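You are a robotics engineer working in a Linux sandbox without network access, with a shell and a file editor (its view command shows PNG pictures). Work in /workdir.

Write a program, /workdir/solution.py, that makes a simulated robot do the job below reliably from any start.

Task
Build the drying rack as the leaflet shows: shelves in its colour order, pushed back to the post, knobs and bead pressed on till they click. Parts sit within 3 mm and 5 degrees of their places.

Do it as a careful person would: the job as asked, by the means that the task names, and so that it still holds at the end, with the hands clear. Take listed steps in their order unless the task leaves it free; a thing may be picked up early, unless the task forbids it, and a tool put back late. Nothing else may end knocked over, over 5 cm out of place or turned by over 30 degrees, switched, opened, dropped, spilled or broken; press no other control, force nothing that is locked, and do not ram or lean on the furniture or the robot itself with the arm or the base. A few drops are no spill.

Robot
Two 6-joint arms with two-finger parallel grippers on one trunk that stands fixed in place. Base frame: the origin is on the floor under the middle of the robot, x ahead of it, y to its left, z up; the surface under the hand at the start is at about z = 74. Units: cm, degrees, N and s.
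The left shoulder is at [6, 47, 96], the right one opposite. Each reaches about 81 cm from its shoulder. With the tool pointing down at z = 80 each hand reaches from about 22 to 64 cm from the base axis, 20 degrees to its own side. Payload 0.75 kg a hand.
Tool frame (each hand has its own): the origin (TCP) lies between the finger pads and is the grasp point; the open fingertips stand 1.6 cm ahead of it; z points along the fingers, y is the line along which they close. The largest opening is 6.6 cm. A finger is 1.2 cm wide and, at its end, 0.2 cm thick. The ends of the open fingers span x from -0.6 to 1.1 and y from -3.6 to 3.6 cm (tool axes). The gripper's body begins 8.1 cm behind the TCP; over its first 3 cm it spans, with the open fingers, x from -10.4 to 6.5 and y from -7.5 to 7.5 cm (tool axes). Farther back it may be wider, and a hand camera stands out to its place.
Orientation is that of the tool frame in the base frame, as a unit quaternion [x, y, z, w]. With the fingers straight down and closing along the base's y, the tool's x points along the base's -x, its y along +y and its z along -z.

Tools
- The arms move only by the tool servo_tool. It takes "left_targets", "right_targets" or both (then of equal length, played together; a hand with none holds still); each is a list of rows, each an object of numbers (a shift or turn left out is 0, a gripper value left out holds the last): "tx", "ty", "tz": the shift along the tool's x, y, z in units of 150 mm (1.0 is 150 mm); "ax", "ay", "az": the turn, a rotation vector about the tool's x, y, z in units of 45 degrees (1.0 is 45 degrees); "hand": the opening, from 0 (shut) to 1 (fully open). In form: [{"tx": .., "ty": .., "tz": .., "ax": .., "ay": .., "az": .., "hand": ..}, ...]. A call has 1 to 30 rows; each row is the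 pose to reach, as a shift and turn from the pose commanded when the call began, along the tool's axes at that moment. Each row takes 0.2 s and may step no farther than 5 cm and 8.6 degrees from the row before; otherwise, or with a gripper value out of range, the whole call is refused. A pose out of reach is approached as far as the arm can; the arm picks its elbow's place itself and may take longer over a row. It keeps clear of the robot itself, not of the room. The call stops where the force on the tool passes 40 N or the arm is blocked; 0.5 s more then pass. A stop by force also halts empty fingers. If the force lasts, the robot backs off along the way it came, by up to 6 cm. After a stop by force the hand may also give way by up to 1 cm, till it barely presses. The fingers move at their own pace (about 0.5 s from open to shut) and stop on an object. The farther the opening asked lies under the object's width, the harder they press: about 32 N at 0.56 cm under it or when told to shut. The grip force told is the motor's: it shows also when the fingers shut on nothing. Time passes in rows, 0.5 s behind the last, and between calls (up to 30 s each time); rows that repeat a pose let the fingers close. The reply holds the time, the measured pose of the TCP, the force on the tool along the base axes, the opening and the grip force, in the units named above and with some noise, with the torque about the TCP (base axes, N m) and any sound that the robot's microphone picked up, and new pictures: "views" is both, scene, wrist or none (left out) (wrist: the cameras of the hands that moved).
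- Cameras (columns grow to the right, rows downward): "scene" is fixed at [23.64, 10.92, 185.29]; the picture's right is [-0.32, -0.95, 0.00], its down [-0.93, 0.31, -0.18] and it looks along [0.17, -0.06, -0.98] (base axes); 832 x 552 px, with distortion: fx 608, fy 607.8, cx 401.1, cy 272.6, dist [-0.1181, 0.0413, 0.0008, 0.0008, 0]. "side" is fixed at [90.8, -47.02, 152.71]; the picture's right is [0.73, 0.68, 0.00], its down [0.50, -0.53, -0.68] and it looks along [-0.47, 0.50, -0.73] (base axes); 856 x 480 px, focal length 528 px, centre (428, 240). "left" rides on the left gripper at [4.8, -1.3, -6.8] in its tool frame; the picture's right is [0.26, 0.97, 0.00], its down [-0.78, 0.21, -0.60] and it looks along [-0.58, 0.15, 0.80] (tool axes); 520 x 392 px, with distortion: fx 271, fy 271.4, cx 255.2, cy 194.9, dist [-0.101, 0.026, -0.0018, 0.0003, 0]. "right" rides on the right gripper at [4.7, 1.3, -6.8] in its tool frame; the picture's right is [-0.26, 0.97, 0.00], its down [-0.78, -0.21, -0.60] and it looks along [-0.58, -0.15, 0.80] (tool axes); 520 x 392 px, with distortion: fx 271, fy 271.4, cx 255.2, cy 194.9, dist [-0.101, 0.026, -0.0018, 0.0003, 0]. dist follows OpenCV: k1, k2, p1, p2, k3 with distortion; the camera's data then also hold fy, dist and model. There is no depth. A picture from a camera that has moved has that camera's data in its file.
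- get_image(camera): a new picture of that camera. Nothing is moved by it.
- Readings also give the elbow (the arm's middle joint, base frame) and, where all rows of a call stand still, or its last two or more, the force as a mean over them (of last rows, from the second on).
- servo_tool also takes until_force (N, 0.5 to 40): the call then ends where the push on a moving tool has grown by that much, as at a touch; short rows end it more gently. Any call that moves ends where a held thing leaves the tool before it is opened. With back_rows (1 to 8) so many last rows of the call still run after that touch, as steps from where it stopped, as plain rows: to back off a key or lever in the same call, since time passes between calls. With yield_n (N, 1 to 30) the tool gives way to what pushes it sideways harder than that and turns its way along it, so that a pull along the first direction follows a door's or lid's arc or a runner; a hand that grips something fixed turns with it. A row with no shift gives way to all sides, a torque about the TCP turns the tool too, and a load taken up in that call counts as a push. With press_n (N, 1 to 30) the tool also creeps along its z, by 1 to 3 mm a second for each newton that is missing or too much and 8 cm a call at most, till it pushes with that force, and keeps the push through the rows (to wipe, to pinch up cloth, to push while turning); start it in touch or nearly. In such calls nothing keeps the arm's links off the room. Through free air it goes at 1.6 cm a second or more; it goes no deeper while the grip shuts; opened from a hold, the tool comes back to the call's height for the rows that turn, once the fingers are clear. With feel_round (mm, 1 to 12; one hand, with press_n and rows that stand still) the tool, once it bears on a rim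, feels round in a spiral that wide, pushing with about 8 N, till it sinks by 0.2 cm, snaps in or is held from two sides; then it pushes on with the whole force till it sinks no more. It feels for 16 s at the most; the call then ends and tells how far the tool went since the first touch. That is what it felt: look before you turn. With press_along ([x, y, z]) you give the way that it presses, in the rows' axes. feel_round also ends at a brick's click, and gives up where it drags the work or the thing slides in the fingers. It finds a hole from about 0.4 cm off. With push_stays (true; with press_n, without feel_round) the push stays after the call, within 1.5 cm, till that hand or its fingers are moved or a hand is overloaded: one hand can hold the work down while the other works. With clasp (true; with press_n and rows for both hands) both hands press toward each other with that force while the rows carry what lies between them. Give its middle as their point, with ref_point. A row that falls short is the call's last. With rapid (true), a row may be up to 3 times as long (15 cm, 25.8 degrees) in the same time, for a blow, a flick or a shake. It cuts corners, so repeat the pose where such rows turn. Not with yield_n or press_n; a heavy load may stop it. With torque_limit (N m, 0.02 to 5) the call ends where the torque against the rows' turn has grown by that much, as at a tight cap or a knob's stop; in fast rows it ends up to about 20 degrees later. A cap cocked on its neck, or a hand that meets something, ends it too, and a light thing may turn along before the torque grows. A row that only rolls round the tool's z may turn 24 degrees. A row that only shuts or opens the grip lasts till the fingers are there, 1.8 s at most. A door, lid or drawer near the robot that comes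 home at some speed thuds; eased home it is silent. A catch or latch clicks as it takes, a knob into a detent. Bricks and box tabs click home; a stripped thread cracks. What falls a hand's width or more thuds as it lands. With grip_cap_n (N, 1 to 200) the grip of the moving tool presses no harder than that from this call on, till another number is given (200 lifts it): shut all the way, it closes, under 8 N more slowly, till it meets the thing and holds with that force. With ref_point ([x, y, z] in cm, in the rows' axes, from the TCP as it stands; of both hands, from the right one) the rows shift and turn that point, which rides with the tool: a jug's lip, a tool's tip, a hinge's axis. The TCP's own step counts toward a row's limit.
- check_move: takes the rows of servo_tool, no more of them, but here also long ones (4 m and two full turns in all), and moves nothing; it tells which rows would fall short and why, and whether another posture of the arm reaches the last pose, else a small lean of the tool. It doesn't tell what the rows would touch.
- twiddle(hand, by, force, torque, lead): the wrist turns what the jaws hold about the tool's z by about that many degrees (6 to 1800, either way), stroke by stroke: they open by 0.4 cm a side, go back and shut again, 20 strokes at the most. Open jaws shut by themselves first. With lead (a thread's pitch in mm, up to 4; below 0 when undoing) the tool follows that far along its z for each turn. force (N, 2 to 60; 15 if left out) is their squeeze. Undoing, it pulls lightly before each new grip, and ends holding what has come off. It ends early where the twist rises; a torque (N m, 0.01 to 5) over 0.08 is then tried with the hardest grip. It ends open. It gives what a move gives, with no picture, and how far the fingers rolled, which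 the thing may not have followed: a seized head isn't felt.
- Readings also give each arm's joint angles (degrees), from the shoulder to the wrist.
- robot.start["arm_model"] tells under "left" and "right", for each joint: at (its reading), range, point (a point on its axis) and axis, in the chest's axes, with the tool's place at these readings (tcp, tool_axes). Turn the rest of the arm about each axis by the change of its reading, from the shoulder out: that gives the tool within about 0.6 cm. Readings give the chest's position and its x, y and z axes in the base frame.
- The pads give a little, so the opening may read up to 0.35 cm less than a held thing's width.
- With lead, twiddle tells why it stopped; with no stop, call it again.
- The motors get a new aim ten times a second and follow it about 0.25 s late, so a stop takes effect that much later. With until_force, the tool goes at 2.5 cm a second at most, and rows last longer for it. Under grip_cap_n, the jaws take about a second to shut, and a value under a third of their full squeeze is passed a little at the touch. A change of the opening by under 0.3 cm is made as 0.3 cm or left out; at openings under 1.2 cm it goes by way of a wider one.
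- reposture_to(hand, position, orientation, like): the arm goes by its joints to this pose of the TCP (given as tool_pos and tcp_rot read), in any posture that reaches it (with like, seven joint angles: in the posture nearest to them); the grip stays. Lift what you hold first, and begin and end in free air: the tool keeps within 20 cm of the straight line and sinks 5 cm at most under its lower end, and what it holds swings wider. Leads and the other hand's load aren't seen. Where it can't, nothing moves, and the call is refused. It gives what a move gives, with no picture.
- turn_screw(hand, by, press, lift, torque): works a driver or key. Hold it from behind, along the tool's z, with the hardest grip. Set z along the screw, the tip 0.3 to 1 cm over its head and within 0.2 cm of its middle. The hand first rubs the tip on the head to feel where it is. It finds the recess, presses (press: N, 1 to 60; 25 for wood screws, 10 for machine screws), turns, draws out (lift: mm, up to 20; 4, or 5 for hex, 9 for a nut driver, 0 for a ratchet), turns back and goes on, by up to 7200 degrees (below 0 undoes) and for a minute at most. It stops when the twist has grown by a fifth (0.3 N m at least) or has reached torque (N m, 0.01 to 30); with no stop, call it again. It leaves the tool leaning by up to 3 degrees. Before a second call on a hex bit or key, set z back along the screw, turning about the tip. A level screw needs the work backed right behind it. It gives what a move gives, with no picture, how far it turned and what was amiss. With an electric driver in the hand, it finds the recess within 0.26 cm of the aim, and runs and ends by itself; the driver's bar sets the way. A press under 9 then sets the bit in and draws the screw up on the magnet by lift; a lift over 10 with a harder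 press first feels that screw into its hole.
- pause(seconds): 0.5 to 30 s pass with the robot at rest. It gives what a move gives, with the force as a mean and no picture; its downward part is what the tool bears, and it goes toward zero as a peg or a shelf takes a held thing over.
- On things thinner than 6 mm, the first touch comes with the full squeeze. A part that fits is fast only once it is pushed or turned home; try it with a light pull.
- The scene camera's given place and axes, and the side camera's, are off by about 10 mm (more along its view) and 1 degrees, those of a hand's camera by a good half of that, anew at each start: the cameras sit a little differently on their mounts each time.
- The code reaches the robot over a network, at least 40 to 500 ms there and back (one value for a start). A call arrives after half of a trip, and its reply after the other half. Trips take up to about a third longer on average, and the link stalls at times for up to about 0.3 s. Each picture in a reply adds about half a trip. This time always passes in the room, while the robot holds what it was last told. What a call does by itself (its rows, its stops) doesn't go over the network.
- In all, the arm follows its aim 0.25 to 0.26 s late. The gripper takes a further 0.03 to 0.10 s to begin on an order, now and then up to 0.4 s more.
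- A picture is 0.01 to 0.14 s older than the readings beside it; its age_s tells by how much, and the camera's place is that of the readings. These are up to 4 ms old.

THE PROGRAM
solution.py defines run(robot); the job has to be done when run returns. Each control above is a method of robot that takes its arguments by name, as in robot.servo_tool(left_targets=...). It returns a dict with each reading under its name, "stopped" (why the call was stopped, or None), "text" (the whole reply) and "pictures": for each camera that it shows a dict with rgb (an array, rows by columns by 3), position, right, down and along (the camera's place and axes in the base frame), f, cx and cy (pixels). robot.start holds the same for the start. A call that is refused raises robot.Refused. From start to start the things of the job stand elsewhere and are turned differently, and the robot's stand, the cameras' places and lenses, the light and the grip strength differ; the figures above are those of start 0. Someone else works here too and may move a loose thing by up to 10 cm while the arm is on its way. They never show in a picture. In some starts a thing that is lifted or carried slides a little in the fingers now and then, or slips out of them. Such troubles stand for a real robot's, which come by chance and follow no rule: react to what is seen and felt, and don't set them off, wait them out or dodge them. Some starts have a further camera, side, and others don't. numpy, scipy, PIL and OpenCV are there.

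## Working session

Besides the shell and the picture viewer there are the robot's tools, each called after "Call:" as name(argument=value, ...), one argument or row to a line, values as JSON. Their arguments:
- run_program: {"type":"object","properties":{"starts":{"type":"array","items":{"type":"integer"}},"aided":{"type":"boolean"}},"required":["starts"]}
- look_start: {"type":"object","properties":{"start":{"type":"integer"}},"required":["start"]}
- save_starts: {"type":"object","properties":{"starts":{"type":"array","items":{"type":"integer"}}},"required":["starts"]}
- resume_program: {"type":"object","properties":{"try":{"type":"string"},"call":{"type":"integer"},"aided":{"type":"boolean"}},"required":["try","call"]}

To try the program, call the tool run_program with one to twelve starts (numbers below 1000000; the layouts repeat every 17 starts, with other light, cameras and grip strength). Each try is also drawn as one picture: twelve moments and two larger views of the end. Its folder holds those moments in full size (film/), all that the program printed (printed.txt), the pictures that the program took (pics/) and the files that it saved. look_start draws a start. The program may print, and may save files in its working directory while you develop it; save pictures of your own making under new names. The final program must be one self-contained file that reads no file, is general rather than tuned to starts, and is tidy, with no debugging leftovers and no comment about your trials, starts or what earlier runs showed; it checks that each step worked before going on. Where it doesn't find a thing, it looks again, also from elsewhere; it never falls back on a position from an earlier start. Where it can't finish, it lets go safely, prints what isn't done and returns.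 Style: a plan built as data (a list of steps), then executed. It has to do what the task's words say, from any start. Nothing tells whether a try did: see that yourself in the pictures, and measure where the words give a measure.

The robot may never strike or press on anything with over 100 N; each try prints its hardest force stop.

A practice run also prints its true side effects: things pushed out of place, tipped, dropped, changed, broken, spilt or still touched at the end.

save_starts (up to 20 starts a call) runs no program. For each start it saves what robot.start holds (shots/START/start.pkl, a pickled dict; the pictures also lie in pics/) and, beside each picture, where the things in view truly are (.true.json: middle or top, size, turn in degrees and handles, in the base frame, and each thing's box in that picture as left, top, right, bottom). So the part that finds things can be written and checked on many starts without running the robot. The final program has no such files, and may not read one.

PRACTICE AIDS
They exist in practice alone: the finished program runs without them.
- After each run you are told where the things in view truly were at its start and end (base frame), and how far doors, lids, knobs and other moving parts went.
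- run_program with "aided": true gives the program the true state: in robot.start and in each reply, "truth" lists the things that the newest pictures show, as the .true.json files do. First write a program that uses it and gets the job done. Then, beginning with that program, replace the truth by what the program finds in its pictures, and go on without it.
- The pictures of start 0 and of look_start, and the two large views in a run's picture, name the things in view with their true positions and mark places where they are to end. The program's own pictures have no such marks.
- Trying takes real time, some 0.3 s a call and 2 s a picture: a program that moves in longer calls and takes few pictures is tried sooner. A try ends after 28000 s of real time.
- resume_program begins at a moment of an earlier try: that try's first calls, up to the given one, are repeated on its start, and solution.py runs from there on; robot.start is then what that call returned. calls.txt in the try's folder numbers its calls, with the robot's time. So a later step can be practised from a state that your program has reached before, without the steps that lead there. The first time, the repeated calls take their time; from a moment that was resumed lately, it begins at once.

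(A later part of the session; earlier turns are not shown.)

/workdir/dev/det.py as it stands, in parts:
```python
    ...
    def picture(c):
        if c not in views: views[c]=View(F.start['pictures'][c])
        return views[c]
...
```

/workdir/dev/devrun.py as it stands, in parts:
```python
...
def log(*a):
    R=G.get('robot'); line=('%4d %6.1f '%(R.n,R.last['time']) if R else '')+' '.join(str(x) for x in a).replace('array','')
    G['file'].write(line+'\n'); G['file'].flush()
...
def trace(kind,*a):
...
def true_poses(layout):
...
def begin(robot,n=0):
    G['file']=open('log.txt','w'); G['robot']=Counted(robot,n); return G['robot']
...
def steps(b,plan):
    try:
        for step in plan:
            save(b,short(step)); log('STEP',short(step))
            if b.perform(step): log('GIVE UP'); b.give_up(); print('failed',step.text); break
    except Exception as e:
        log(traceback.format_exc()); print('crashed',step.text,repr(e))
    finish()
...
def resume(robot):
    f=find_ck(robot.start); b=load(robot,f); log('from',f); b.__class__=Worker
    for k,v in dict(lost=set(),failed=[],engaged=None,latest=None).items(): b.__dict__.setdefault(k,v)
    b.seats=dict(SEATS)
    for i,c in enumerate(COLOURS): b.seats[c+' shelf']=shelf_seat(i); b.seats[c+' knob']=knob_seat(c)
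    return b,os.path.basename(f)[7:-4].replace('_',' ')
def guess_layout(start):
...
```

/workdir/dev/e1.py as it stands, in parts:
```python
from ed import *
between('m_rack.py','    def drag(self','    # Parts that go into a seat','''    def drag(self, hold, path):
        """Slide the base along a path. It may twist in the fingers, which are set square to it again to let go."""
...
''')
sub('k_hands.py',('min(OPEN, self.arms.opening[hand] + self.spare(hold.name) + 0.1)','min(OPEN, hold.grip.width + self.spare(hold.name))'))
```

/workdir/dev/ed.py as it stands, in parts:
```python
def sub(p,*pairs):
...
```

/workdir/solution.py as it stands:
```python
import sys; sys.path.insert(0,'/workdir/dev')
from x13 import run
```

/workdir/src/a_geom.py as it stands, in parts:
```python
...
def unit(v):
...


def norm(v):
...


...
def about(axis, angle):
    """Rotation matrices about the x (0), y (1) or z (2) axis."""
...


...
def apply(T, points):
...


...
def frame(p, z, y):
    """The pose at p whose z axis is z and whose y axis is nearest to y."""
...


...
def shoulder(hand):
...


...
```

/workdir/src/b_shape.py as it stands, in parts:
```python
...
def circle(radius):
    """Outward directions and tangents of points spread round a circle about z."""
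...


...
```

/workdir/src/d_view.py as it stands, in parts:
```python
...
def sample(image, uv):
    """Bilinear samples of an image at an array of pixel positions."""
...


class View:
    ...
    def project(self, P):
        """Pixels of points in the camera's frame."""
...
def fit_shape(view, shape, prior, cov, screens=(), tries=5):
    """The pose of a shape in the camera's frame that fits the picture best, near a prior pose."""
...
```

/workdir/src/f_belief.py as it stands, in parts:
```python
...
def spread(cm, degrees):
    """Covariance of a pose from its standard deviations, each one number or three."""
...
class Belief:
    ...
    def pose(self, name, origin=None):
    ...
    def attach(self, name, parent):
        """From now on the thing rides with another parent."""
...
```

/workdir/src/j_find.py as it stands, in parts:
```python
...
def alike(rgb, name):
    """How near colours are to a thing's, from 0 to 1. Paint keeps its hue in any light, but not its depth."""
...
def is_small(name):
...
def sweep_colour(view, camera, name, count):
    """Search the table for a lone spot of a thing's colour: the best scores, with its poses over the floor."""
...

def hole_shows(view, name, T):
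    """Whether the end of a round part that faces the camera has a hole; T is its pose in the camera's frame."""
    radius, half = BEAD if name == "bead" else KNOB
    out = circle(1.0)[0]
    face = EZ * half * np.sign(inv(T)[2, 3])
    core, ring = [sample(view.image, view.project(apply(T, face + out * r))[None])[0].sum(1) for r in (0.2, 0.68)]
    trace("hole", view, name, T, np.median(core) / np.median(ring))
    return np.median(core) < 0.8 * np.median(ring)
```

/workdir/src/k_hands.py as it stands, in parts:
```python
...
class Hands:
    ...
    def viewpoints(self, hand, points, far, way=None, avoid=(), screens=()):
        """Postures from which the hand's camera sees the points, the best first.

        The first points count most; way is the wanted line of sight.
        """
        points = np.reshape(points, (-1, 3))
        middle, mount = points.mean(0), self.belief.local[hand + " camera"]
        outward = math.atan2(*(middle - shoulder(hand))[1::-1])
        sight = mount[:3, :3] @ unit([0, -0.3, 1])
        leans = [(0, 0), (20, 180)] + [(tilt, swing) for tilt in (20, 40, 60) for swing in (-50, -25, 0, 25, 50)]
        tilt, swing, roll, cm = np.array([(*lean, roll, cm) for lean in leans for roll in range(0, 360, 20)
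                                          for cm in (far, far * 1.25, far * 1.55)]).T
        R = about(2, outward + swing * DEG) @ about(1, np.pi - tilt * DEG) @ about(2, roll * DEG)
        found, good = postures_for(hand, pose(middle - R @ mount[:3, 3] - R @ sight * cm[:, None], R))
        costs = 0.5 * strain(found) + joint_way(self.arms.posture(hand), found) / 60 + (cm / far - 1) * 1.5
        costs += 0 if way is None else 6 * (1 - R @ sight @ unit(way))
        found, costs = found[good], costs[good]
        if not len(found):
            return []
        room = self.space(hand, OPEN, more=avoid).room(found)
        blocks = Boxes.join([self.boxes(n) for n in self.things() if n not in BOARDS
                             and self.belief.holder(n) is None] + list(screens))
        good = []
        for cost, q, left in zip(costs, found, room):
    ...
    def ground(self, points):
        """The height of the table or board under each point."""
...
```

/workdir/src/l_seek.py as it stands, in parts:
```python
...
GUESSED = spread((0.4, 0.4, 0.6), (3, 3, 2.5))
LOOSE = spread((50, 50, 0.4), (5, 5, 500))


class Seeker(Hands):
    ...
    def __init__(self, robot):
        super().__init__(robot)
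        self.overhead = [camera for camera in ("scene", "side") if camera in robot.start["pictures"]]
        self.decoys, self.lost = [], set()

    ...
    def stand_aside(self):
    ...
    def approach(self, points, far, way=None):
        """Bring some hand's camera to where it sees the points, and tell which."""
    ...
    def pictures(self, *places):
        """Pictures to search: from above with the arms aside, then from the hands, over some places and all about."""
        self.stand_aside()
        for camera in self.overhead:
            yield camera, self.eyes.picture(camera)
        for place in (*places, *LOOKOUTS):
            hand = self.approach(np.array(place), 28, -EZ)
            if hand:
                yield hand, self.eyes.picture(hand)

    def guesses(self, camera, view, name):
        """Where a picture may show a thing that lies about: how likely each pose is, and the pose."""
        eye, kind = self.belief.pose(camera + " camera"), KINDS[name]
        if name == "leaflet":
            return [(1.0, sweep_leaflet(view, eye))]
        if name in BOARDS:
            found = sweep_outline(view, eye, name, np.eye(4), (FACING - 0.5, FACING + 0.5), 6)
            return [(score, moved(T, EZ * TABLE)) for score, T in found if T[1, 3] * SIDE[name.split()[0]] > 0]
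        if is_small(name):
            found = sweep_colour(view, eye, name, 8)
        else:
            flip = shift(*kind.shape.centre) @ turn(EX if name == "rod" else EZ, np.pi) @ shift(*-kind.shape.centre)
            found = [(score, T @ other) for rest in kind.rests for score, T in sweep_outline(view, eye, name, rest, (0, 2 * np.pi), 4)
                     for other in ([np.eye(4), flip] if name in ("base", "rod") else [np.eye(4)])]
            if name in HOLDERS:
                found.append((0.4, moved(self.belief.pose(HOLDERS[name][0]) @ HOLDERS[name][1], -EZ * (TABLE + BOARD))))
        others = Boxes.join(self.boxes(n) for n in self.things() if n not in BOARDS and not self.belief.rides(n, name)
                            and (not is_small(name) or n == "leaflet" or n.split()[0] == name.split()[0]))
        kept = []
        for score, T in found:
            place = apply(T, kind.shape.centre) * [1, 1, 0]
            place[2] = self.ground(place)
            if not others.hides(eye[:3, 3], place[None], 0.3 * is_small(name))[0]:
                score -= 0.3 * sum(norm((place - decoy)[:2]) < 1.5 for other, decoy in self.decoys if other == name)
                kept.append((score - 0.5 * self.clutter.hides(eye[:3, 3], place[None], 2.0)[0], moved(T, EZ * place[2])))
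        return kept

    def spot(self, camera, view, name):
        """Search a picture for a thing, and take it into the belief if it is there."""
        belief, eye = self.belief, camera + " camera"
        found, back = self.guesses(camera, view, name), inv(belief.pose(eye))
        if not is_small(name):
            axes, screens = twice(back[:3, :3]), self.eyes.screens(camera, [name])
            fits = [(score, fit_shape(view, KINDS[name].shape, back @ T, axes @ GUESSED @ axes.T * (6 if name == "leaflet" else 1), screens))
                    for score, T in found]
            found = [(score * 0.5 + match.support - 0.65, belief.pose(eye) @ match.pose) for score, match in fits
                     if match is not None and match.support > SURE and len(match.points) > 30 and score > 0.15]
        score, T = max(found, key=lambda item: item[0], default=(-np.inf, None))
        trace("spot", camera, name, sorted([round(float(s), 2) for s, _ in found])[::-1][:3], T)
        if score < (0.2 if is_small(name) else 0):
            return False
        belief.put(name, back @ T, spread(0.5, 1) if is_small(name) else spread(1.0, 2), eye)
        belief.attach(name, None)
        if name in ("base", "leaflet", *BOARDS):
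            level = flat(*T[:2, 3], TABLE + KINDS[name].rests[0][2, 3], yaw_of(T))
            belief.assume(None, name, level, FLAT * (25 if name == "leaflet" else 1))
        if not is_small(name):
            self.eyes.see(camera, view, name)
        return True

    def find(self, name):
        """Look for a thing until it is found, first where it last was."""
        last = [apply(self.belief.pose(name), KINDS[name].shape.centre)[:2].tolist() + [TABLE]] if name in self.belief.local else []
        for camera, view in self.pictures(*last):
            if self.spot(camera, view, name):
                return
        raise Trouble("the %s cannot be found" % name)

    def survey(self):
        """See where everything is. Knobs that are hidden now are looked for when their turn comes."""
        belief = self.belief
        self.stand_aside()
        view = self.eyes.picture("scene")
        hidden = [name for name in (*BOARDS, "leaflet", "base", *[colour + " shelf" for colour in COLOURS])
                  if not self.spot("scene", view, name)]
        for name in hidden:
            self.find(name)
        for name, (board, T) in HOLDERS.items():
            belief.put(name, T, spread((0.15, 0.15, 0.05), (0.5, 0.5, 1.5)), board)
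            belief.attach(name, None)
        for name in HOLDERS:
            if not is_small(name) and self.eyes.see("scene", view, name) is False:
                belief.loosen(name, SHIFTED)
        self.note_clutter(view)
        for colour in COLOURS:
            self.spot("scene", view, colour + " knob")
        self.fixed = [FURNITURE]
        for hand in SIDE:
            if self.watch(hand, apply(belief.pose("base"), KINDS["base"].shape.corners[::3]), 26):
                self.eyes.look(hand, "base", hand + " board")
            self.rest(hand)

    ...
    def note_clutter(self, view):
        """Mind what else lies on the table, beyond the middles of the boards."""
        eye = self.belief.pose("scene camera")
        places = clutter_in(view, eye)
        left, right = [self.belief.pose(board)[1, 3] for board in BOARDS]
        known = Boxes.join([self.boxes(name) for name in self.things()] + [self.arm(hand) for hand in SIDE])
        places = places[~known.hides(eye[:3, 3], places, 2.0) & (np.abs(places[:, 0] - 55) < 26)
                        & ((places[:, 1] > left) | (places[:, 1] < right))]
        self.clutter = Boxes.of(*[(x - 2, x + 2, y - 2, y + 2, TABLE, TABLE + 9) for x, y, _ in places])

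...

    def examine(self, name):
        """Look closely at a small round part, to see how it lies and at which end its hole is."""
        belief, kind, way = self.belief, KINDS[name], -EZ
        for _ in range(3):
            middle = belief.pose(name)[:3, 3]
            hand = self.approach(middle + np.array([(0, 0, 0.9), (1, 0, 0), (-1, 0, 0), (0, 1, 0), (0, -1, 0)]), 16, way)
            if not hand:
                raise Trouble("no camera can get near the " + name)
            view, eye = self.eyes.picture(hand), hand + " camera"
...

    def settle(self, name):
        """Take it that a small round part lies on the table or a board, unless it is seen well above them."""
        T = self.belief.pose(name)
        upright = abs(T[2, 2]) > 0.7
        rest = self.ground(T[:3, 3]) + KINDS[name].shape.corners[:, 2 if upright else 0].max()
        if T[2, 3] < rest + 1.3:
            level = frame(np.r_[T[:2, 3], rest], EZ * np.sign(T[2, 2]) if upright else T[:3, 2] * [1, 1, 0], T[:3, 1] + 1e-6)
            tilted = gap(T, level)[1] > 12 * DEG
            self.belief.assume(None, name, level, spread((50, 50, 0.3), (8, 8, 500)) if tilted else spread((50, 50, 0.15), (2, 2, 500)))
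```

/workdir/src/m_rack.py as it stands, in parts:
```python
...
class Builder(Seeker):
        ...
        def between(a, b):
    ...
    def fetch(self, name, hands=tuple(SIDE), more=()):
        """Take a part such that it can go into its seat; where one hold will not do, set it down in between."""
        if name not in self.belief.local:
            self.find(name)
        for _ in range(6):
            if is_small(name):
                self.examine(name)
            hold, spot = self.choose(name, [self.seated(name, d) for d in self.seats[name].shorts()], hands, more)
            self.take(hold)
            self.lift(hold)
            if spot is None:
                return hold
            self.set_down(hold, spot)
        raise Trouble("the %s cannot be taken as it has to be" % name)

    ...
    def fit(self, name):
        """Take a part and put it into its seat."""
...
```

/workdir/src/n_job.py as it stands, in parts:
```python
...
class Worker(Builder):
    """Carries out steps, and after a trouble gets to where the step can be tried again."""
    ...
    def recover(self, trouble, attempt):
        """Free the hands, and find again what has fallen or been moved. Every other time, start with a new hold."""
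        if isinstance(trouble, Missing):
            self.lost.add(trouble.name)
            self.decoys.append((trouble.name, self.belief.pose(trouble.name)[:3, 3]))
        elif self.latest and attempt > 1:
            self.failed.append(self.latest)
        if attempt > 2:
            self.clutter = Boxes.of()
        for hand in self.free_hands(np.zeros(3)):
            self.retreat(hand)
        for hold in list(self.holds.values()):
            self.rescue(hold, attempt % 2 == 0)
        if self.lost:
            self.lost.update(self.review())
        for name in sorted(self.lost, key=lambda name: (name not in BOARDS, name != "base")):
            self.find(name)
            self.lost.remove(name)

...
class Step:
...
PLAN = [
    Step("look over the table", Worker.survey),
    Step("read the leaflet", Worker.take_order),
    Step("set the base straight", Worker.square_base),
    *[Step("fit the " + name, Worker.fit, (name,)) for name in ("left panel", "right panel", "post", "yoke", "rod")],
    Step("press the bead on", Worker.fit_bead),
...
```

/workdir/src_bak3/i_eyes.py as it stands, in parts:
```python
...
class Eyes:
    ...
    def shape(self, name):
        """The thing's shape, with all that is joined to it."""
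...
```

```bash
cd /workdir/dev && python - <<'E'
from ed import *
between('j_find.py','def hole_shows',None,'''def overlap(view, name, T):
    """How well a small part's outline covers the patch of its colour, from 0 to 1; T is its pose in the camera's frame."""
    corners = view.project(apply(T, KINDS[name].shape.corners))
    hull = ConvexHull(corners).equations
    grid = corners.mean(0) + np.dstack(np.mgrid[-20:21, -20:21]) * np.ptp(corners, axis=0).max() / 24
    inside = (grid @ hull[:, :2].T + hull[:, 2]).max(-1) < 0
    near = np.minimum(2 * alike(sample(view.image, grid), name), 1)
    return (near * inside).sum() / np.maximum(near, inside).sum()


def hole_shows(view, name, T):
    """Whether the end of a round part that faces the camera has a hole."""
    out = circle(1.0)[0]
    face = EZ * KINDS[name].shape.corners[:, 2].max() * np.sign(inv(T)[2, 3])
    core, ring = [sample(view.image, view.project(apply(T, face + out * r))[None])[0].sum(1) for r in (0.2, 0.68)]
    trace("hole", view, name, T, np.percentile(core, 30) / np.median(ring))
    return np.percentile(core, 30) < 0.7 * np.median(ring)
''')
sub('k_hands.py',("        The first points count most; way is the wanted line of sight.","        The first points count most; way is the wanted line of sight, and the longer, the more it is wanted."),
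 ("6 * (1 - R @ sight @ unit(way))","6 * (norm(way) - R @ sight @ way)"))
sub('l_seek.py',
("""        self.stand_aside()
        for camera in self.overhead:
            yield""","""        for camera in self.overhead * 2:
            self.stand_aside()
            yield"""),
("self.decoys, self.lost = [], set()","self.decoys, self.lost, self.unexamined = [], set(), set()"),
("score -= 0.3 * sum(norm((place - decoy)[:2]) < 1.5 for other, decoy in self.decoys if other == name)",
 "score -= 0.5 * sum(norm((place - decoy)[:2]) < 2.0 for other, decoy in self.decoys if other == name)"),
("def spot(self, camera, view, name):","def spot(self, camera, view, name, least=0.15):"),
("if score < (0.2 if is_small(name) else 0):","if score < least * is_small(name):"),
("""        if not is_small(name):
            self.eyes.see(camera, view, name)
        return True""","""        if is_small(name):
            self.unexamined.add(name)
        else:
            self.eyes.see(camera, view, name)
        return True"""),
("            if self.spot(camera, view, name):\n","            if self.spot(camera, view, name) and (not is_small(name) or self.examine(name)):\n"),
('self.spot("scene", view, colour + " knob")','self.spot("scene", view, colour + " knob", 0.55)'),
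('''"""Mind what else lies on the table, beyond the middles of the boards."""''','''"""Mind what else lies on the table, beyond the boards."""'''),
("(places[:, 1] > left) | (places[:, 1] < right)","(places[:, 1] > left + BOARD_HALF[0] + 2) | (places[:, 1] < right - BOARD_HALF[0] - 2)"),
("LOOSE = spread((50, 50, 0.4), (5, 5, 500))\n","""LIES = [np.eye(3)] + [about(2, yaw * DEG) @ about(0, tilt * DEG) for tilt, step in ((22, 60), (90, 15))
                      for yaw in range(0, 360 if tilt < 90 else 180, step)]
"""))
between('l_seek.py','    def examine','    def settle','''    def close_up(self, name, way):
        """Look at a small round part from near by: for each way that it may lie, how well that fits, and the fit."""
        belief, middle = self.belief, self.belief.pose(name)[:3, 3]
        hand = self.approach(middle + np.array([(0, 0, 0.9), (1, 0, 0), (-1, 0, 0), (0, 1, 0), (0, -1, 0)]), 16, way)
        if not hand:
            return None
        view, eye = self.eyes.picture(hand), hand + " camera"
        self.eyes.see(hand, view, min(BOARDS, key=lambda board: norm(belief.pose(board)[:3, 3] - middle)))
        spots = [T[:3, 3] + EZ * TABLE for score, T in sweep_colour(view, belief.pose(eye), name, 4) if score > 0.2]
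        middle = min(spots, key=lambda spot: norm(spot - middle), default=None)
        if middle is None or norm(middle - belief.pose(name)[:3, 3]) > 5:
            return None
        back, screens = inv(belief.pose(eye)), self.eyes.screens(hand, [name])
        sight = middle + EZ * 0.4 - belief.pose(eye)[:3, 3]
        middle = middle + EZ * 0.4 + sight / sight[2] * (self.ground(middle) - TABLE - 0.3)
        fits = [fit_shape(view, KINDS[name].shape, back @ pose(middle, R), spread(0.3, 5), screens, 2) for R in LIES]
        scores = np.array([(m.support - 0.004 * m.cost + overlap(view, name, m.pose)) / 2 if m else 0 for m in fits])
        trace("note", "fits %s" % scores)
        return (hand, view, scores, fits) if scores.max() > 0.62 else None

    def examine(self, name):
        """See how a small round part lies and at which end its hole is; False if it is not there."""
        belief, looks, way = self.belief, [], -EZ
        axes = np.array(LIES)[:, :, 2]
        for attempt in range(4):
            look = self.close_up(name, way)
            if not look and not looks:
                self.decoys.append((name, belief.pose(name)[:3, 3]))
                return False
            looks += [look] if look else []
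            scores = np.sum([scores for _, _, scores, _ in looks], axis=0) + 0.04 * (axes[:, 2] > 0.99)
            best = scores.argmax()
            slants = [unit(inv(fits[best].pose)[:3, 3])[2] if fits[best] else 0 for *_, fits in looks]
            clearest = np.abs(slants).argmax()
            _, view, _, fits = looks[clearest]
            flip = UPSIDE_DOWN if hole_shows(view, name, fits[best].pose) == (slants[clearest] > 0) else np.eye(4)
            if look and look[3][best]:
                hand, view, _, fits = look
                belief.put(name, fits[best].pose @ flip, spread(0.4, 5), hand + " camera")
                belief.attach(name, None)
                self.settle(name)
                self.eyes.see(hand, view, name)
            lead = scores[best] - scores[np.abs(axes @ axes[best]) < 0.75].max()
            trace("note", "lie %d lead %.2f slant %.2f" % (best, lead, slants[clearest]))
            if abs(slants[clearest]) > 0.5 and lead > 0.05:
                break
            outward = unit((belief.pose(name)[:3, 3] - shoulder(looks[0][0])) * [1, 1, 0])
            level = axes[best] * np.sign(axes[best] @ outward) if axes[best][2] < 0.5 else outward
            way = 3 * unit(level * (-1) ** attempt - 0.8 * EZ)
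        self.unexamined.discard(name)
        self.clutter = self.clutter[np.linalg.norm(self.clutter.centres[:, :2] - belief.pose(name)[:2, 3], axis=1) > 4.5]
        return True

''')
sub('m_rack.py',("""        if name not in self.belief.local:
            self.find(name)
        for _ in range(6):
            if is_small(name):
                self.examine(name)
""","""        if name not in self.belief.local or (name in self.unexamined and not self.examine(name)):
            self.find(name)
        for _ in range(6):
"""))
sub('n_job.py',("""            self.decoys.append((trouble.name, self.belief.pose(trouble.name)[:3, 3]))
""",""))
E
cat > x13.py <<'E'
from devrun import *
def look(b,n):
    if n not in b.belief.local or not b.examine(n): b.find(n)
    T=b.belief.pose(n); t=G['truth'].get(n,T); log('RESULT',n,'err',T[:3,3]-t[:3,3],'axis',T[:3,2],'true',t[:3,2])
def run(robot):
    G['truth']=true_poses(guess_layout(robot.start)); R=begin(robot)
    steps(Worker(R),PLAN[:2]+[Step(n,look,(n,)) for n in ['bead']+[c+' knob' for c in COLOURS]])
E
sed -i "s/for k,v in dict(lost=set(),/for k,v in dict(unexamined=set(),lost=set(),/" devrun.py; grep -n "sight_way\|, way" ../src/m_rack.py | grep -n watch; python -c "import lib"
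```

```text
3:286:        if self.watch(OTHER[hand], apply(parent, seat.sights), 19, way, [sweep, loads], [self.sweep(hand, poses[3:4], opening)]):
```

Call:
run_program(
  starts=[2,10,22,42],
)

```text
start 2: the program ran to its end; ended at 58 s after 24 calls; force stops 0; side effects: none; picture: runs/032_start2/film.png
truly, at the start (base frame, cm): rack base middle [44.8, 6.2, 75.0], turned 25.0 degrees; side panel middle [54.0, 48.1, 85.4], turned -90.0 degrees; side panel middle [54.0, -34.1, 85.4], turned 90.0 degrees; stop post middle [50.5, 24.5, 82.1], turned -90.0 degrees; yoke middle [56.8, -20.0, 76.0], turned -90.0 degrees; handle rod middle [57.1, 32.9, 76.1], turned 0.0 degrees; slatted shelf middle [37.2, 28.7, 75.5], turned -90.0 degrees; slatted shelf middle [37.2, -29.3, 75.5], turned -90.0 degrees; slatted shelf middle [37.0, 47.7, 75.5], turned -29.0 degrees; slatted shelf middle [37.2, -14.7, 75.5], turned -90.0 degrees; end bead middle [50.1, -10.5, 75.7], turned -180.0 degrees; shelf knob middle [62.2, 39.1, 75.0], turned 90.0 degrees; shelf knob middle [50.0, -18.0, 75.5], turned 90.0 degrees; shelf knob middle [51.4, 39.9, 75.5], turned -62.0 degrees; shelf knob middle [48.9, -23.8, 75.5], turned 118.0 degrees; rack board middle [44.0, 36.0, 75.1], turned -90.0 degrees
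truly, at the end (base frame, cm): rack base middle [44.8, 6.2, 75.0], turned 25.0 degrees; side panel middle [54.0, 48.1, 85.4], turned -90.0 degrees; side panel middle [54.0, -34.1, 85.4], turned 90.0 degrees; stop post middle [50.5, 24.5, 82.1], turned -90.0 degrees; yoke middle [56.8, -20.0, 76.0], turned -90.0 degrees; handle rod middle [57.1, 32.9, 76.1], turned 0.0 degrees; slatted shelf middle [37.2, 28.7, 75.5], turned -90.0 degrees; slatted shelf middle [37.2, -29.3, 75.5], turned -90.0 degrees; slatted shelf middle [37.0, 47.7, 75.5], turned -29.0 degrees; slatted shelf middle [37.2, -14.7, 75.5], turned -90.0 degrees; end bead middle [50.1, -10.5, 75.7], turned -180.0 degrees; shelf knob middle [62.2, 39.1, 75.0], turned 90.0 degrees; shelf knob middle [50.0, -18.0, 75.5], turned 90.0 degrees; shelf knob middle [51.4, 39.9, 75.5], turned -62.0 degrees; shelf knob middle [48.9, -23.8, 75.5], turned 118.0 degrees; rack board middle [44.0, -22.0, 75.1], turned -90.0 degrees

start 10: the program ran to its end; ended at 66 s after 26 calls; force stops 0; side effects: none; picture: runs/032_start10/film.png
truly, at the start (base frame, cm): rack base middle [52.6, -4.9, 75.0], turned 10.0 degrees; side panel middle [54.0, 38.1, 85.4], turned -90.0 degrees; side panel middle [54.0, -44.1, 85.4], turned 90.0 degrees; stop post middle [50.5, 14.5, 82.1], turned -90.0 degrees; yoke middle [56.8, -30.0, 76.0], turned -90.0 degrees; handle rod middle [57.1, 22.9, 76.1], turned 0.0 degrees; slatted shelf middle [40.2, 17.3, 75.5], turned -171.0 degrees; slatted shelf middle [37.2, -39.3, 75.5], turned -90.0 degrees; slatted shelf middle [37.2, 33.3, 75.5], turned -90.0 degrees; slatted shelf middle [37.2, -24.7, 75.5], turned -90.0 degrees; end bead middle [50.1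, -20.5, 75.7], turned -180.0 degrees; shelf knob middle [61.9, 33.8, 74.9], turned 72.0 degrees; shelf knob middle [64.1, -19.3, 74.9], turned 2.0 degrees; shelf knob middle [52.5, 18.4, 75.5], turned 52.0 degrees; shelf knob middle [40.4, -49.7, 74.9], turned 127.0 degrees; rack board middle [44.0, -32.0, 75.1], turned -90.0 degrees
truly, at the end (base frame, cm): rack base middle [52.6, -4.9, 75.0], turned 10.0 degrees; side panel middle [54.0, 38.1, 85.4], turned -90.0 degrees; side panel middle [54.0, -44.1, 85.4], turned 90.0 degrees; stop post middle [50.5, 14.5, 82.1], turned -90.0 degrees; yoke middle [56.8, -30.0, 76.0], turned -90.0 degrees; handle rod middle [57.1, 22.9, 76.1], turned 0.0 degrees; slatted shelf middle [40.2, 17.3, 75.5], turned -171.0 degrees; slatted shelf middle [37.2, -39.3, 75.5], turned -90.0 degrees; slatted shelf middle [37.2, 33.3, 75.5], turned -90.0 degrees; slatted shelf middle [37.2, -24.7, 75.5], turned -90.0 degrees; end bead middle [50.1, -20.5, 75.7], turned -180.0 degrees; shelf knob middle [61.9, 33.8, 74.9], turned 72.0 degrees; shelf knob middle [64.1, -19.3, 74.9], turned 2.0 degrees; shelf knob middle [52.5, 18.4, 75.5], turned 52.0 degrees; shelf knob middle [40.4, -49.7, 74.9], turned 127.0 degrees; rack board middle [44.0, 26.0, 75.1], turned -90.0 degrees

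start 22: the program ran to its end; ended at 236 s after 102 calls; force stops 0; side effects: none; picture: runs/032_start22/film.png
truly, at the start (base frame, cm): rack base middle [46.0, -8.6, 75.0], turned -116.0 degrees; side panel middle [53.6, 32.9, 85.4], turned -88.0 degrees; side panel middle [54.0, -49.1, 85.4], turned 90.0 degrees; stop post middle [50.8, 9.2, 82.1], turned -88.0 degrees; yoke middle [56.8, -35.0, 76.0], turned -90.0 degrees; handle rod middle [57.1, 17.8, 76.1], turned 2.0 degrees; slatted shelf middle [37.4, 13.0, 75.5], turned -88.0 degrees; slatted shelf middle [40.1, -48.3, 75.5], turned -176.0 degrees; slatted shelf middle [37.4, 31.8, 75.5], turned -95.0 degrees; slatted shelf middle [37.2, -29.7, 75.5], turned -90.0 degrees; end bead middle [50.1, -25.5, 75.7], turned -180.0 degrees; shelf knob middle [51.5, 26.4, 75.5], turned 163.0 degrees; shelf knob middle [55.0, -22.8, 75.5], turned -125.0 degrees; shelf knob middle [67.2, 24.2, 74.9], turned -119.0 degrees; shelf knob middle [53.3, -54.0, 74.9], turned 22.0 degrees; yellow t-shirt middle [59.1, 52.0, 77.2], its own corners (two of the hem, then the upper outer ends) [[59.5, 44.1, 74.1], [58.7, 51.3, 74.1], [68.9, 56.9, 74.1], [51.4, 46.5, 74.1]], the middle of its top edge [61.3, 60.4, 74.5], 20% lying open
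truly, at the end (base frame, cm): rack base middle [46.0, -8.6, 75.0], turned -116.0 degrees; side panel middle [53.6, 32.9, 85.4], turned -88.0 degrees; side panel middle [54.0, -49.1, 85.4], turned 90.0 degrees; stop post middle [50.8, 9.2, 82.1], turned -88.0 degrees; yoke middle [56.8, -35.0, 76.0], turned -90.0 degrees; handle rod middle [57.1, 17.8, 76.1], turned 2.0 degrees; slatted shelf middle [37.4, 13.0, 75.5], turned -88.0 degrees; slatted shelf middle [40.1, -48.3, 75.5], turned -176.0 degrees; slatted shelf middle [37.4, 31.8, 75.5], turned -95.0 degrees; slatted shelf middle [37.2, -29.7, 75.5], turned -90.0 degrees; end bead middle [50.1, -25.5, 75.7], turned -180.0 degrees; shelf knob middle [51.5, 26.4, 75.5], turned 163.0 degrees; shelf knob middle [55.0, -22.8, 75.5], turned -125.0 degrees; shelf knob middle [67.2, 24.2, 74.9], turned -119.0 degrees; shelf knob middle [53.3, -54.0, 74.9], turned 22.0 degrees; tea towel middle [63.6, -68.4, 75.7], its own corners [[51.9, -72.5, 74.1], [60.8, -67.7, 74.1], [71.4, -74.6, 74.1], [60.9, -58.0, 74.1]], 24% lying open
red knob: the red knob cannot be found
red knob: the red knob cannot be found
red knob: the red knob cannot be found

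start 42: the program ran to its end; ended at 57 s after 22 calls; force stops 0; side effects: none; picture: runs/032_start42/film.png
truly, at the start (base frame, cm): rack base middle [47.0, 5.0, 75.0], turned 7.0 degrees; side panel middle [49.0, 48.1, 85.4], turned -90.0 degrees; side panel middle [49.0, -34.1, 85.4], turned 90.0 degrees; stop post middle [45.5, 24.5, 82.1], turned -90.0 degrees; yoke middle [51.8, -20.0, 76.0], turned -90.0 degrees; handle rod middle [52.1, 32.9, 76.1], turned 0.0 degrees; slatted shelf middle [32.2, 28.7, 75.5], turned -90.0 degrees; slatted shelf middle [32.2, -29.3, 75.5], turned -90.0 degrees; slatted shelf middle [32.2, 43.3, 75.5], turned -90.0 degrees; slatted shelf middle [32.2, -14.7, 75.5], turned -90.0 degrees; end bead middle [45.2, -10.5, 75.7], turned -180.0 degrees; shelf knob middle [56.3, 37.0, 75.2], turned 108.0 degrees; shelf knob middle [45.0, -18.0, 75.5], turned 90.0 degrees; shelf knob middle [71.3, 35.4, 74.9], turned -176.0 degrees; shelf knob middle [43.5, -21.9, 75.5], turned 147.0 degrees; rack board middle [39.0, -22.0, 75.1], turned -90.0 degrees
truly, at the end (base frame, cm): rack base middle [47.0, 5.0, 75.0], turned 7.0 degrees; side panel middle [49.0, 48.1, 85.4], turned -90.0 degrees; side panel middle [49.0, -34.1, 85.4], turned 90.0 degrees; stop post middle [45.5, 24.5, 82.1], turned -90.0 degrees; yoke middle [51.8, -20.0, 76.0], turned -90.0 degrees; handle rod middle [52.1, 32.9, 76.1], turned 0.0 degrees; slatted shelf middle [32.2, 28.7, 75.5], turned -90.0 degrees; slatted shelf middle [32.2, -29.3, 75.5], turned -90.0 degrees; slatted shelf middle [32.2, 43.3, 75.5], turned -90.0 degrees; slatted shelf middle [32.2, -14.7, 75.5], turned -90.0 degrees; end bead middle [45.2,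 -10.5, 75.7], turned -180.0 degrees; shelf knob middle [56.3, 37.0, 75.2], turned 108.0 degrees; shelf knob middle [45.0, -18.0, 75.5], turned 90.0 degrees; shelf knob middle [71.3, 35.4, 74.9], turned -176.0 degrees; shelf knob middle [43.5, -21.9, 75.5], turned 147.0 degrees; rack board middle [39.0, -22.0, 75.1], turned -90.0 degrees
```

```bash
cd /workdir && for s in 2 10 22 42; do echo "== $s"; grep -v " see \|spot scene.*\(shelf\|board\|base\|leaflet\)" runs/032_start$s/log.txt | cut -c1-170 ; done
```

```text
== 2
   0    0.0 STEP survey
   3    6.4   spot scene blue knob [0.7, -0.29, -0.5] [62.2 39.2 74.9] err [-0.   0.1 -0.1] 87
   3    6.4   spot scene green knob [0.83, -0.04, -0.13] [ 50.4 -18.   75.5] err [0.4 0.  0. ] 0
   3    6.4   spot scene yellow knob [0.65, 0.1] [51.4 39.8 75.5] err [-0.  -0.1  0. ] 0
   3    6.4   spot scene red knob [0.85, -0.06, -0.08] [ 49.2 -23.8  75.5] err [0.3 0.  0. ] 0
   9   27.3 STEP leaflet
  10   27.3   note order ('blue', 'green', 'yellow', 'red') 1.59
  10   27.3 STEP bead
  12   31.6   note fits [0.64 0.64 0.64 0.63 0.57 0.58 0.63 0.85 0.84 0.79 0.47 0.78 0.83 0.84 0.84 0.78 0.4  0.77 0.82]
  12   31.6   hole bead 0.97 slant 0.11
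  12   31.6   note lie 7 lead 0.01 slant 0.11
  14   37.0   note fits [0.81 0.74 0.57 0.65 0.83 0.85 0.8  0.91 0.88 0.82 0.51 0.59 0.72 0.73 0.72 0.57 0.56 0.58 0.78]
  14   37.0   hole bead 0.99 slant 0.63
  14   37.0   note lie 7 lead 0.19 slant 0.63
  14   37.0 RESULT bead err [0.42 0.1  0.01] axis [ 0.01 -1.    0.03] true [ 0. -1.  0.]
  14   37.0 STEP blue knob
  16   41.8   note fits [0.61 0.63 0.62 0.56 0.63 0.6  0.62 0.76 0.79 0.74 0.48 0.81 0.85 0.89 0.88 0.83 0.45 0.72 0.73]
  16   41.8   hole blue knob 0.97 slant 0.04
  16   41.8   note lie 13 lead 0.10 slant 0.04
  18   46.5   note fits [0.81 0.78 0.83 0.84 0.81 0.79 0.77 0.73 0.73 0.69 0.6  0.83 0.89 0.91 0.89 0.62 0.6  0.68 0.74]
  18   46.5   hole blue knob 0.40 slant -0.65
  18   46.5   note lie 13 lead 0.28 slant -0.65
  18   46.5 RESULT blue knob err [0.07 0.5  0.04] axis [ 1.    0.01 -0.02] true [ 0.   -1.    0.05]
  18   46.5 STEP green knob
  20   49.8   note fits [0.89 0.65 0.73 0.84 0.88 0.88 0.87 0.73 0.77 0.77 0.76 0.72 0.68 0.66 0.67 0.68 0.69 0.63 0.61]
  20   49.8   hole green knob 1.03 slant 0.92
  20   49.8   note lie 0 lead 0.16 slant 0.92
  20   49.8 RESULT green knob err [ 0.27  0.11 -0.1 ] axis [-0.01  0.02  1.  ] true [0. 0. 1.]
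  20   49.8 STEP yellow knob
  22   54.6   note fits [0.87 0.83 0.82 0.78 0.84 0.83 0.79 0.72 0.73 0.72 0.73 0.7  0.7  0.7  0.67 0.69 0.7  0.71 0.71]
  22   54.6   hole yellow knob 0.97 slant 0.99
  22   54.6   note lie 0 lead 0.18 slant 0.99
  22   54.6 RESULT yellow knob err [-0.03  0.4  -0.1 ] axis [-0.01  0.02  1.  ] true [0. 0. 1.]
  22   54.6 STEP red knob
  24   57.6   note fits [0.9  0.76 0.73 0.86 0.87 0.86 0.84 0.74 0.75 0.77 0.75 0.71 0.62 0.64 0.64 0.63 0.64 0.62 0.73]
  24   57.6   hole red knob 1.03 slant 0.93
  24   57.6   note lie 0 lead 0.16 slant 0.93
  24   57.6 RESULT red knob err [ 0.29  0.16 -0.11] axis [0.   0.03 1.  ] true [0. 0. 1.]
== 10
   0    0.0 STEP survey
   3    6.5   spot scene blue knob [0.8, -0.31] [61.4 34.2 74.9] err [-0.5  0.4  0. ] 0
   3    6.5   spot scene green knob [0.6, -0.1, -0.2] [ 63.6 -18.8  74.9] err [-0.5  0.5  0. ] 180
   3    6.5   spot scene yellow knob [0.94, 0.06, 0.02] [52.2 19.  75.5] err [-0.3  0.6  0. ] 0
   3    6.5   spot scene red knob [0.73, -0.05, -0.08] [ 39.6 -49.   74.9] err [-0.8  0.7  0. ] 0
   9   28.9 STEP leaflet
  10   28.9   note order ('blue', 'green', 'yellow', 'red') 1.47
  10   28.9 STEP bead
  12   33.2   note fits [0.6  0.57 0.58 0.56 0.55 0.58 0.59 0.87 0.86 0.81 0.44 0.8  0.85 0.87 0.87 0.81 0.39 0.82 0.87]
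  12   33.2   hole bead 0.87 slant 0.12
  12   33.2   note lie 14 lead 0.00 slant 0.12
  14   38.3   note fits [0.69 0.62 0.79 0.79 0.56 0.57 0.61 0.85 0.82 0.79 0.44 0.46 0.53 0.63 0.57 0.46 0.44 0.76 0.82]
  14   38.3   hole bead 0.94 slant 0.14
  14   38.3   note lie 7 lead 0.23 slant 0.14
  16   42.9   note fits [0.72 0.8  0.63 0.65 0.64 0.7  0.77 0.85 0.83 0.61 0.56 0.61 0.77 0.81 0.76 0.65 0.51 0.82 0.89]
  16   42.9   hole bead 0.74 slant 0.43
  16   42.9   note lie 18 lead 0.27 slant 0.43
  18   48.4   note fits [0.78 0.74 0.52 0.6  0.81 0.8  0.77 0.87 0.84 0.78 0.51 0.49 0.56 0.58 0.68 0.54 0.54 0.58 0.75]
  18   48.4   hole bead 0.96 slant 0.69
  18   48.4   note lie 7 lead 0.56 slant 0.69
  18   48.4 RESULT bead err [0.67 0.61 0.03] axis [-0.01 -1.    0.04] true [ 0. -1.  0.]
  18   48.4 STEP blue knob
  20   53.0   note fits [0.89 0.85 0.85 0.86 0.82 0.83 0.86 0.66 0.68 0.71 0.69 0.7  0.7  0.62 0.68 0.67 0.69 0.71 0.7 ]
  20   53.0   hole blue knob 0.99 slant 0.99
  20   53.0   note lie 0 lead 0.22 slant 0.99
  20   53.0 RESULT blue knob err [ 0.76  0.24 -0.1 ] axis [-0.  0.  1.] true [0. 0. 1.]
  20   53.0 STEP green knob
  22   56.8   note fits [0.83 0.78 0.76 0.78 0.79 0.79 0.78 0.67 0.68 0.67 0.62 0.63 0.68 0.69 0.68 0.68 0.65 0.56 0.64]
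  22   56.8   hole green knob 0.08 slant 0.91
  22   56.8   note lie 0 lead 0.18 slant 0.91
  22   56.8 RESULT green knob err [ 0.74  0.29 -0.01] axis [-0.01 -0.   -1.  ] true [ 0. -0. -1.]
  22   56.8 STEP yellow knob
  24   60.8   note fits [0.9  0.87 0.78 0.83 0.78 0.86 0.88 0.66 0.68 0.66 0.65 0.68 0.7  0.68 0.67 0.74 0.74 0.65 0.64]
  24   60.8   hole yellow knob 1.02 slant 0.97
  24   60.8   note lie 0 lead 0.20 slant 0.97
  24   60.8 RESULT yellow knob err [ 0.64  0.22 -0.07] axis [-0.02 -0.03  1.  ] true [0. 0. 1.]
  24   60.8 STEP red knob
  26   66.4   note fits [0.93 0.87 0.82 0.81 0.88 0.84 0.89 0.69 0.67 0.69 0.66 0.66 0.59 0.69 0.69 0.65 0.66 0.66 0.66]
  26   66.4   hole red knob 1.04 slant 0.99
  26   66.4   note lie 0 lead 0.28 slant 0.99
  26   66.4 RESULT red knob err [ 0.6   0.03 -0.1 ] axis [0.02 0.01 1.  ] true [0. 0. 1.]
== 22
   0    0.0 STEP survey
   3    7.9   spot scene blue knob [0.79, 0.0, -0.3] [52.2 28.4 75.5] err [0.7 2.  0. ] 0
   3    7.9   spot scene green knob [0.86, -0.03, -0.24] [ 55.2 -21.6  75.5] err [0.2 1.2 0. ] 0
   3    7.9   spot scene yellow knob [0.79, -0.44] [67.6 25.6 74.9] err [0.4 1.4 0. ] 0
   3    7.9   spot scene red knob [0.03, -0.02, -0.05] [ 64.  -69.8  74.9] 
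   9   30.3 STEP leaflet
  10   30.3   note order ('blue', 'green', 'yellow', 'red') 0.43
  10   30.3 STEP bead
  12   35.0   note fits [0.6  0.61 0.62 0.62 0.6  0.61 0.63 0.86 0.85 0.79 0.44 0.79 0.85 0.87 0.85 0.79 0.41 0.76 0.81]
  12   35.0   hole bead 0.93 slant 0.16
  12   35.0   note lie 13 lead 0.01 slant 0.16
  14   40.6   note fits [0.71 0.56 0.83 0.83 0.68 0.58 0.59 0.85 0.83 0.78 0.5  0.53 0.54 0.57 0.51 0.51 0.69 0.7  0.75]
  14   40.6   hole bead 0.76 slant -0.22
  14   40.6   note lie 7 lead 0.26 slant -0.22
  16   44.9   note fits [0.74 0.78 0.56 0.59 0.63 0.72 0.79 0.87 0.85 0.72 0.55 0.6  0.75 0.76 0.75 0.55 0.52 0.83 0.89]
  16   44.9   hole bead 0.56 slant -0.50
  16   44.9   note lie 7 lead 0.37 slant -0.50
  18   49.7   note fits [0.79 0.74 0.79 0.84 0.83 0.76 0.56 0.89 0.88 0.82 0.6  0.52 0.61 0.61 0.61 0.41 0.52 0.61 0.76]
  18   49.7   hole bead 1.00 slant 0.65
  18   49.7   note lie 7 lead 0.58 slant 0.65
  18   49.7 RESULT bead err [0.3  0.23 0.05] axis [ 0.05 -1.    0.02] true [ 0. -1.  0.]
  18   49.7 STEP blue knob
  20   54.4   note fits [0.87 0.84 0.86 0.84 0.84 0.77 0.77 0.62 0.64 0.78 0.79 0.77 0.76 0.7  0.63 0.66 0.69 0.66 0.66]
  20   54.4   hole blue knob 0.97 slant 0.95
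  20   54.4   note lie 0 lead 0.12 slant 0.95
  20   54.4 RESULT blue knob err [ 0.46  0.32 -0.1 ] axis [-0.   -0.02  1.  ] true [0. 0. 1.]
  20   54.4 STEP green knob
  22   58.0   note fits [0.87 0.84 0.86 0.84 0.84 0.83 0.85 0.71 0.67 0.67 0.67 0.69 0.7  0.68 0.61 0.58 0.59 0.59 0.72]
  22   58.0   hole green knob 0.97 slant 0.99
  22   58.0   note lie 0 lead 0.19 slant 0.99
  22   58.0 RESULT green knob err [ 0.19  0.05 -0.13] axis [-0.    0.01  1.  ] true [0. 0. 1.]
  22   58.0 STEP yellow knob
  24   62.5   note fits [0.81 0.77 0.77 0.77 0.73 0.74 0.76 0.57 0.63 0.66 0.7  0.68 0.65 0.58 0.58 0.62 0.64 0.62 0.55]
  24   62.5   hole yellow knob 0.97 slant 0.93
  24   62.5   note lie 0 lead 0.16 slant 0.93
  24   62.5 RESULT yellow knob err [ 0.57  0.38 -0.09] axis [0. 0. 1.] true [0. 0. 1.]
  24   62.5 STEP red knob
  27   72.7   spot scene red knob [0.02, 0.0, -0.04] [ 64.2 -71.2  74.9] 
  30   76.5   spot side red knob [-0.2, -0.33] [ 72.2 -67.2  74.9] 
  32   78.7   spot scene red knob [0.03, 0.01, -0.05] [ 53.2 -54.   74.9] 
  33   78.7   spot side red knob [-0.18, -0.34] [ 72.2 -67.2  74.9] 
  35   85.0   spot left red knob [0.0, 0.0, 0.0] [49.8  8.6 75.5] 
  37   89.8   spot right red knob []  
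  39   94.6   spot left red knob [0.0, 0.0, 0.0] [59.  45.  74.9] 
  41   99.0   spot left red knob [0.0, 0.0, 0.0] [61.6 44.6 74.9] 
  43  102.5   spot right red knob [0.05, -0.38, -0.45] [ 52.  -73.4  74.9] 
  43  102.5 TROUBLE the red knob cannot be found
  48  114.2   spot scene red knob [0.03, -0.0, -0.02] [ 64.2 -71.2  74.9] 
  51  117.8   spot side red knob [-0.17, -0.37] [ 72.2 -67.   74.9] 
  53  119.9   spot scene red knob [0.02, -0.01, -0.02] [ 64.2 -71.2  74.9] 
  54  119.9   spot side red knob [-0.19, -0.39] [ 72.2 -67.   74.9] 
  56  126.3   spot left red knob [0.0, 0.0, 0.0] [50.   8.8 75.5] 
  58  131.1   spot right red knob []  
  60  136.1   spot left red knob [0.0, 0.0, 0.0] [62.8 45.  74.9] 
  62  140.3   spot left red knob [0.0, 0.0, 0.0] [61.2 45.2 74.9] 
  64  144.0   spot right red knob [0.0, -0.03, -0.4] [ 37.2 -66.8  74.9] 
  64  144.0 TROUBLE the red knob cannot be found
  69  155.6   spot scene red knob [0.04, -0.0, -0.05] [ 64.2 -71.4  74.9] 
  72  159.2   spot side red knob [-0.12, -0.3] [ 72.2 -67.   74.9] 
  75  162.9   spot scene red knob [0.02, -0.0, -0.04] [ 64.2 -71.4  74.9] 
  76  162.9   spot side red knob [-0.19, -0.38] [ 72.2 -67.2  74.9] 
  78  169.4   spot left red knob [0.0, 0.0, 0.0] [49.6  8.6 75.5] 
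  80  174.2   spot right red knob []  
  82  179.0   spot left red knob [0.0, 0.0, 0.0] [35.6 36.2 75.5] 
  84  183.2   spot left red knob [0.0, 0.0, 0.0] [61.2 45.2 74.9] 
  86  186.6   spot right red knob [0.1, 0.0, -0.39] [ 52.  -73.4  74.9] 
  86  186.6 TROUBLE the red knob cannot be found
  91  198.2   spot scene red knob [0.54, 0.5, 0.47] [ 64.2 -71.4  74.9] 
  93  205.2   note fits [0.23 0.33 0.39 0.38 0.43 0.27 0.43 0.37 0.46 0.45 0.43 0.28 0.26 0.28 0.25 0.46 0.41 0.43 0.41]
  96  214.2   spot side red knob [0.17, 0.13] [ 72.2 -67.   74.9] 
  98  221.6   note fits [0.24 0.26 0.24 0.23 0.21 0.2  0.24 0.28 0.24 0.24 0.22 0.24 0.24 0.24 0.16 0.26 0.27 0.21 0.2 ]
 100  228.8   spot scene red knob [0.49, 0.47, 0.37] [ 53.2 -54.   74.9] 
 102  235.2   note fits [0.85 0.79 0.81 0.82 0.8  0.8  0.78 0.64 0.67 0.67 0.67 0.56 0.63 0.66 0.72 0.73 0.7  0.6  0.59]
 102  235.2   hole red knob 0.98 slant 0.93
 102  235.2   note lie 0 lead 0.16 slant 0.93
 102  235.2 RESULT red knob err [0. 0. 0.] axis [ 0.01 -0.01  1.  ] true [ 0.01 -0.01  1.  ]
== 42
   0    0.0 STEP survey
   3    6.8   spot scene blue knob [0.81, -0.34] [54.  37.2 74.9] err [-2.4  0.2 -0.3] 0
   3    6.8   spot scene green knob [0.69, -0.19, -0.36] [ 43.6 -17.8  75.5] err [-1.4  0.2  0. ] 0
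   3    6.8   spot scene yellow knob [0.76, 0.33] [69.2 35.6 74.9] err [-2.1  0.2  0. ] 0
   3    6.8   spot scene red knob [0.88, 0.02, -0.13] [ 42.  -21.6  75.5] err [-1.5  0.3  0. ] 0
   9   30.2 STEP leaflet
  10   30.2   note order ('blue', 'green', 'yellow', 'red') 0.61
  10   30.2 STEP bead
  12   34.6   note fits [0.62 0.57 0.62 0.62 0.57 0.62 0.62 0.92 0.9  0.85 0.49 0.8  0.85 0.87 0.85 0.8  0.48 0.85 0.91]
  12   34.6   hole bead 1.02 slant 0.04
  12   34.6   note lie 7 lead 0.05 slant 0.04
  14   41.4   note fits [0.82 0.76 0.81 0.85 0.83 0.8  0.55 0.88 0.88 0.83 0.55 0.57 0.63 0.63 0.67 0.55 0.51 0.59 0.74]
  14   41.4   hole bead 1.00 slant 0.68
  14   41.4   note lie 7 lead 0.27 slant 0.68
  14   41.4 RESULT bead err [0.35 0.49 0.  ] axis [ 0.03 -1.    0.03] true [ 0. -1.  0.]
  14   41.4 STEP blue knob
  16   46.4   note fits [0.75 0.8  0.96 0.96 0.78 0.79 0.85 0.69 0.74 0.7  0.68 0.66 0.66 0.72 0.74 0.75 0.71 0.68 0.62]
  16   46.4   hole blue knob 0.87 slant 0.94
  16   46.4   note lie 2 lead 0.17 slant 0.94
  16   46.4 RESULT blue knob err [-0.13  0.37 -0.15] axis [0.35 0.   0.94] true [0. 0. 1.]
  16   46.4 STEP green knob
  18   49.5   note fits [0.9  0.78 0.64 0.86 0.87 0.87 0.87 0.73 0.77 0.78 0.76 0.74 0.65 0.65 0.68 0.65 0.68 0.66 0.65]
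  18   49.5   hole green knob 1.01 slant 0.92
  18   49.5   note lie 0 lead 0.16 slant 0.92
  18   49.5 RESULT green knob err [ 0.29  0.25 -0.1 ] axis [-0.03  0.02  1.  ] true [0. 0. 1.]
  18   49.5 STEP yellow knob
  20   52.7   note fits [0.8  0.73 0.74 0.76 0.76 0.68 0.68 0.6  0.61 0.6  0.58 0.51 0.62 0.65 0.68 0.65 0.65 0.59 0.56]
  20   52.7   hole yellow knob 0.99 slant 0.93
  20   52.7   note lie 0 lead 0.16 slant 0.93
  20   52.7 RESULT yellow knob err [ 0.13  0.61 -0.03] axis [0.   0.02 1.  ] true [0. 0. 1.]
  20   52.7 STEP red knob
  22   56.3   note fits [0.9  0.82 0.82 0.82 0.86 0.85 0.86 0.73 0.71 0.7  0.72 0.73 0.71 0.73 0.69 0.66 0.69 0.7  0.72]
  22   56.3   hole red knob 0.97 slant 0.99
  22   56.3   note lie 0 lead 0.20 slant 0.99
  22   56.3 RESULT red knob err [ 0.24  0.19 -0.11] axis [0.01 0.03 1.  ] true [0. 0. 1.]
```

```bash
cd /workdir && sed -i 's/abs(slants\[clearest\]) > 0.5 and/abs(slants[clearest]) > 0.55 and/' src/l_seek.py && printf "import sys; sys.path.insert(0,'/workdir/dev')\nfrom x5 import run\n" > solution.py; cat dev/summ.py
```

```text
import sys,re
for d in sys.argv[1:]:
    out=[]; cur=None
    for l in open(d+'/log.txt'):
        if ' STEP ' in l:
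            cur=dict(name=l.split('STEP ')[1].strip(),n=int(l[:4]),t=float(l[5:12]),peck=0,wig=0,poke=0,grip=0,notes=[],N=None,end=0); out.append(cur)
        if cur is None: continue
        try: cur['end']=float(l[5:12])
        except ValueError: pass
        cur['peck']+='note peck' in l; cur['wig']+='wiggled' in l; cur['poke']+='miss poke' in l; cur['grip']+='note grip' in l
        if '  press ' in l: cur['N']=l.split('press ')[1].split()[0]
        if 'heard' in l: cur['notes'].append(re.findall("heard': '([^']*)",l)[0])
        if 'stopped in' in l: cur['notes'].append('STOP')
        if 'TROUBLE' in l: cur['notes'].append('T:'+l.split('TROUBLE ')[1].strip()[:50])
    sh=lambda n:n.replace(' panel','P').replace(' shelf','S').replace(' knob','K').replace('left','L').replace('right','R')
    print(d.split('/')[-1],'; '.join('%s@%d %ds'%(sh(c['name']),c['n'],c['end']-c['t'])+''.join(' %s%d'%(k[:2] if k!='wig' else 'w',c[k]) for k in('grip','peck','wig','poke') if c[k]>(k in('grip','peck')))+(' N'+c['N'] if c['N'] else '')+(' '+','.join(c['notes']) if c['notes'] else '') for c in out))
```

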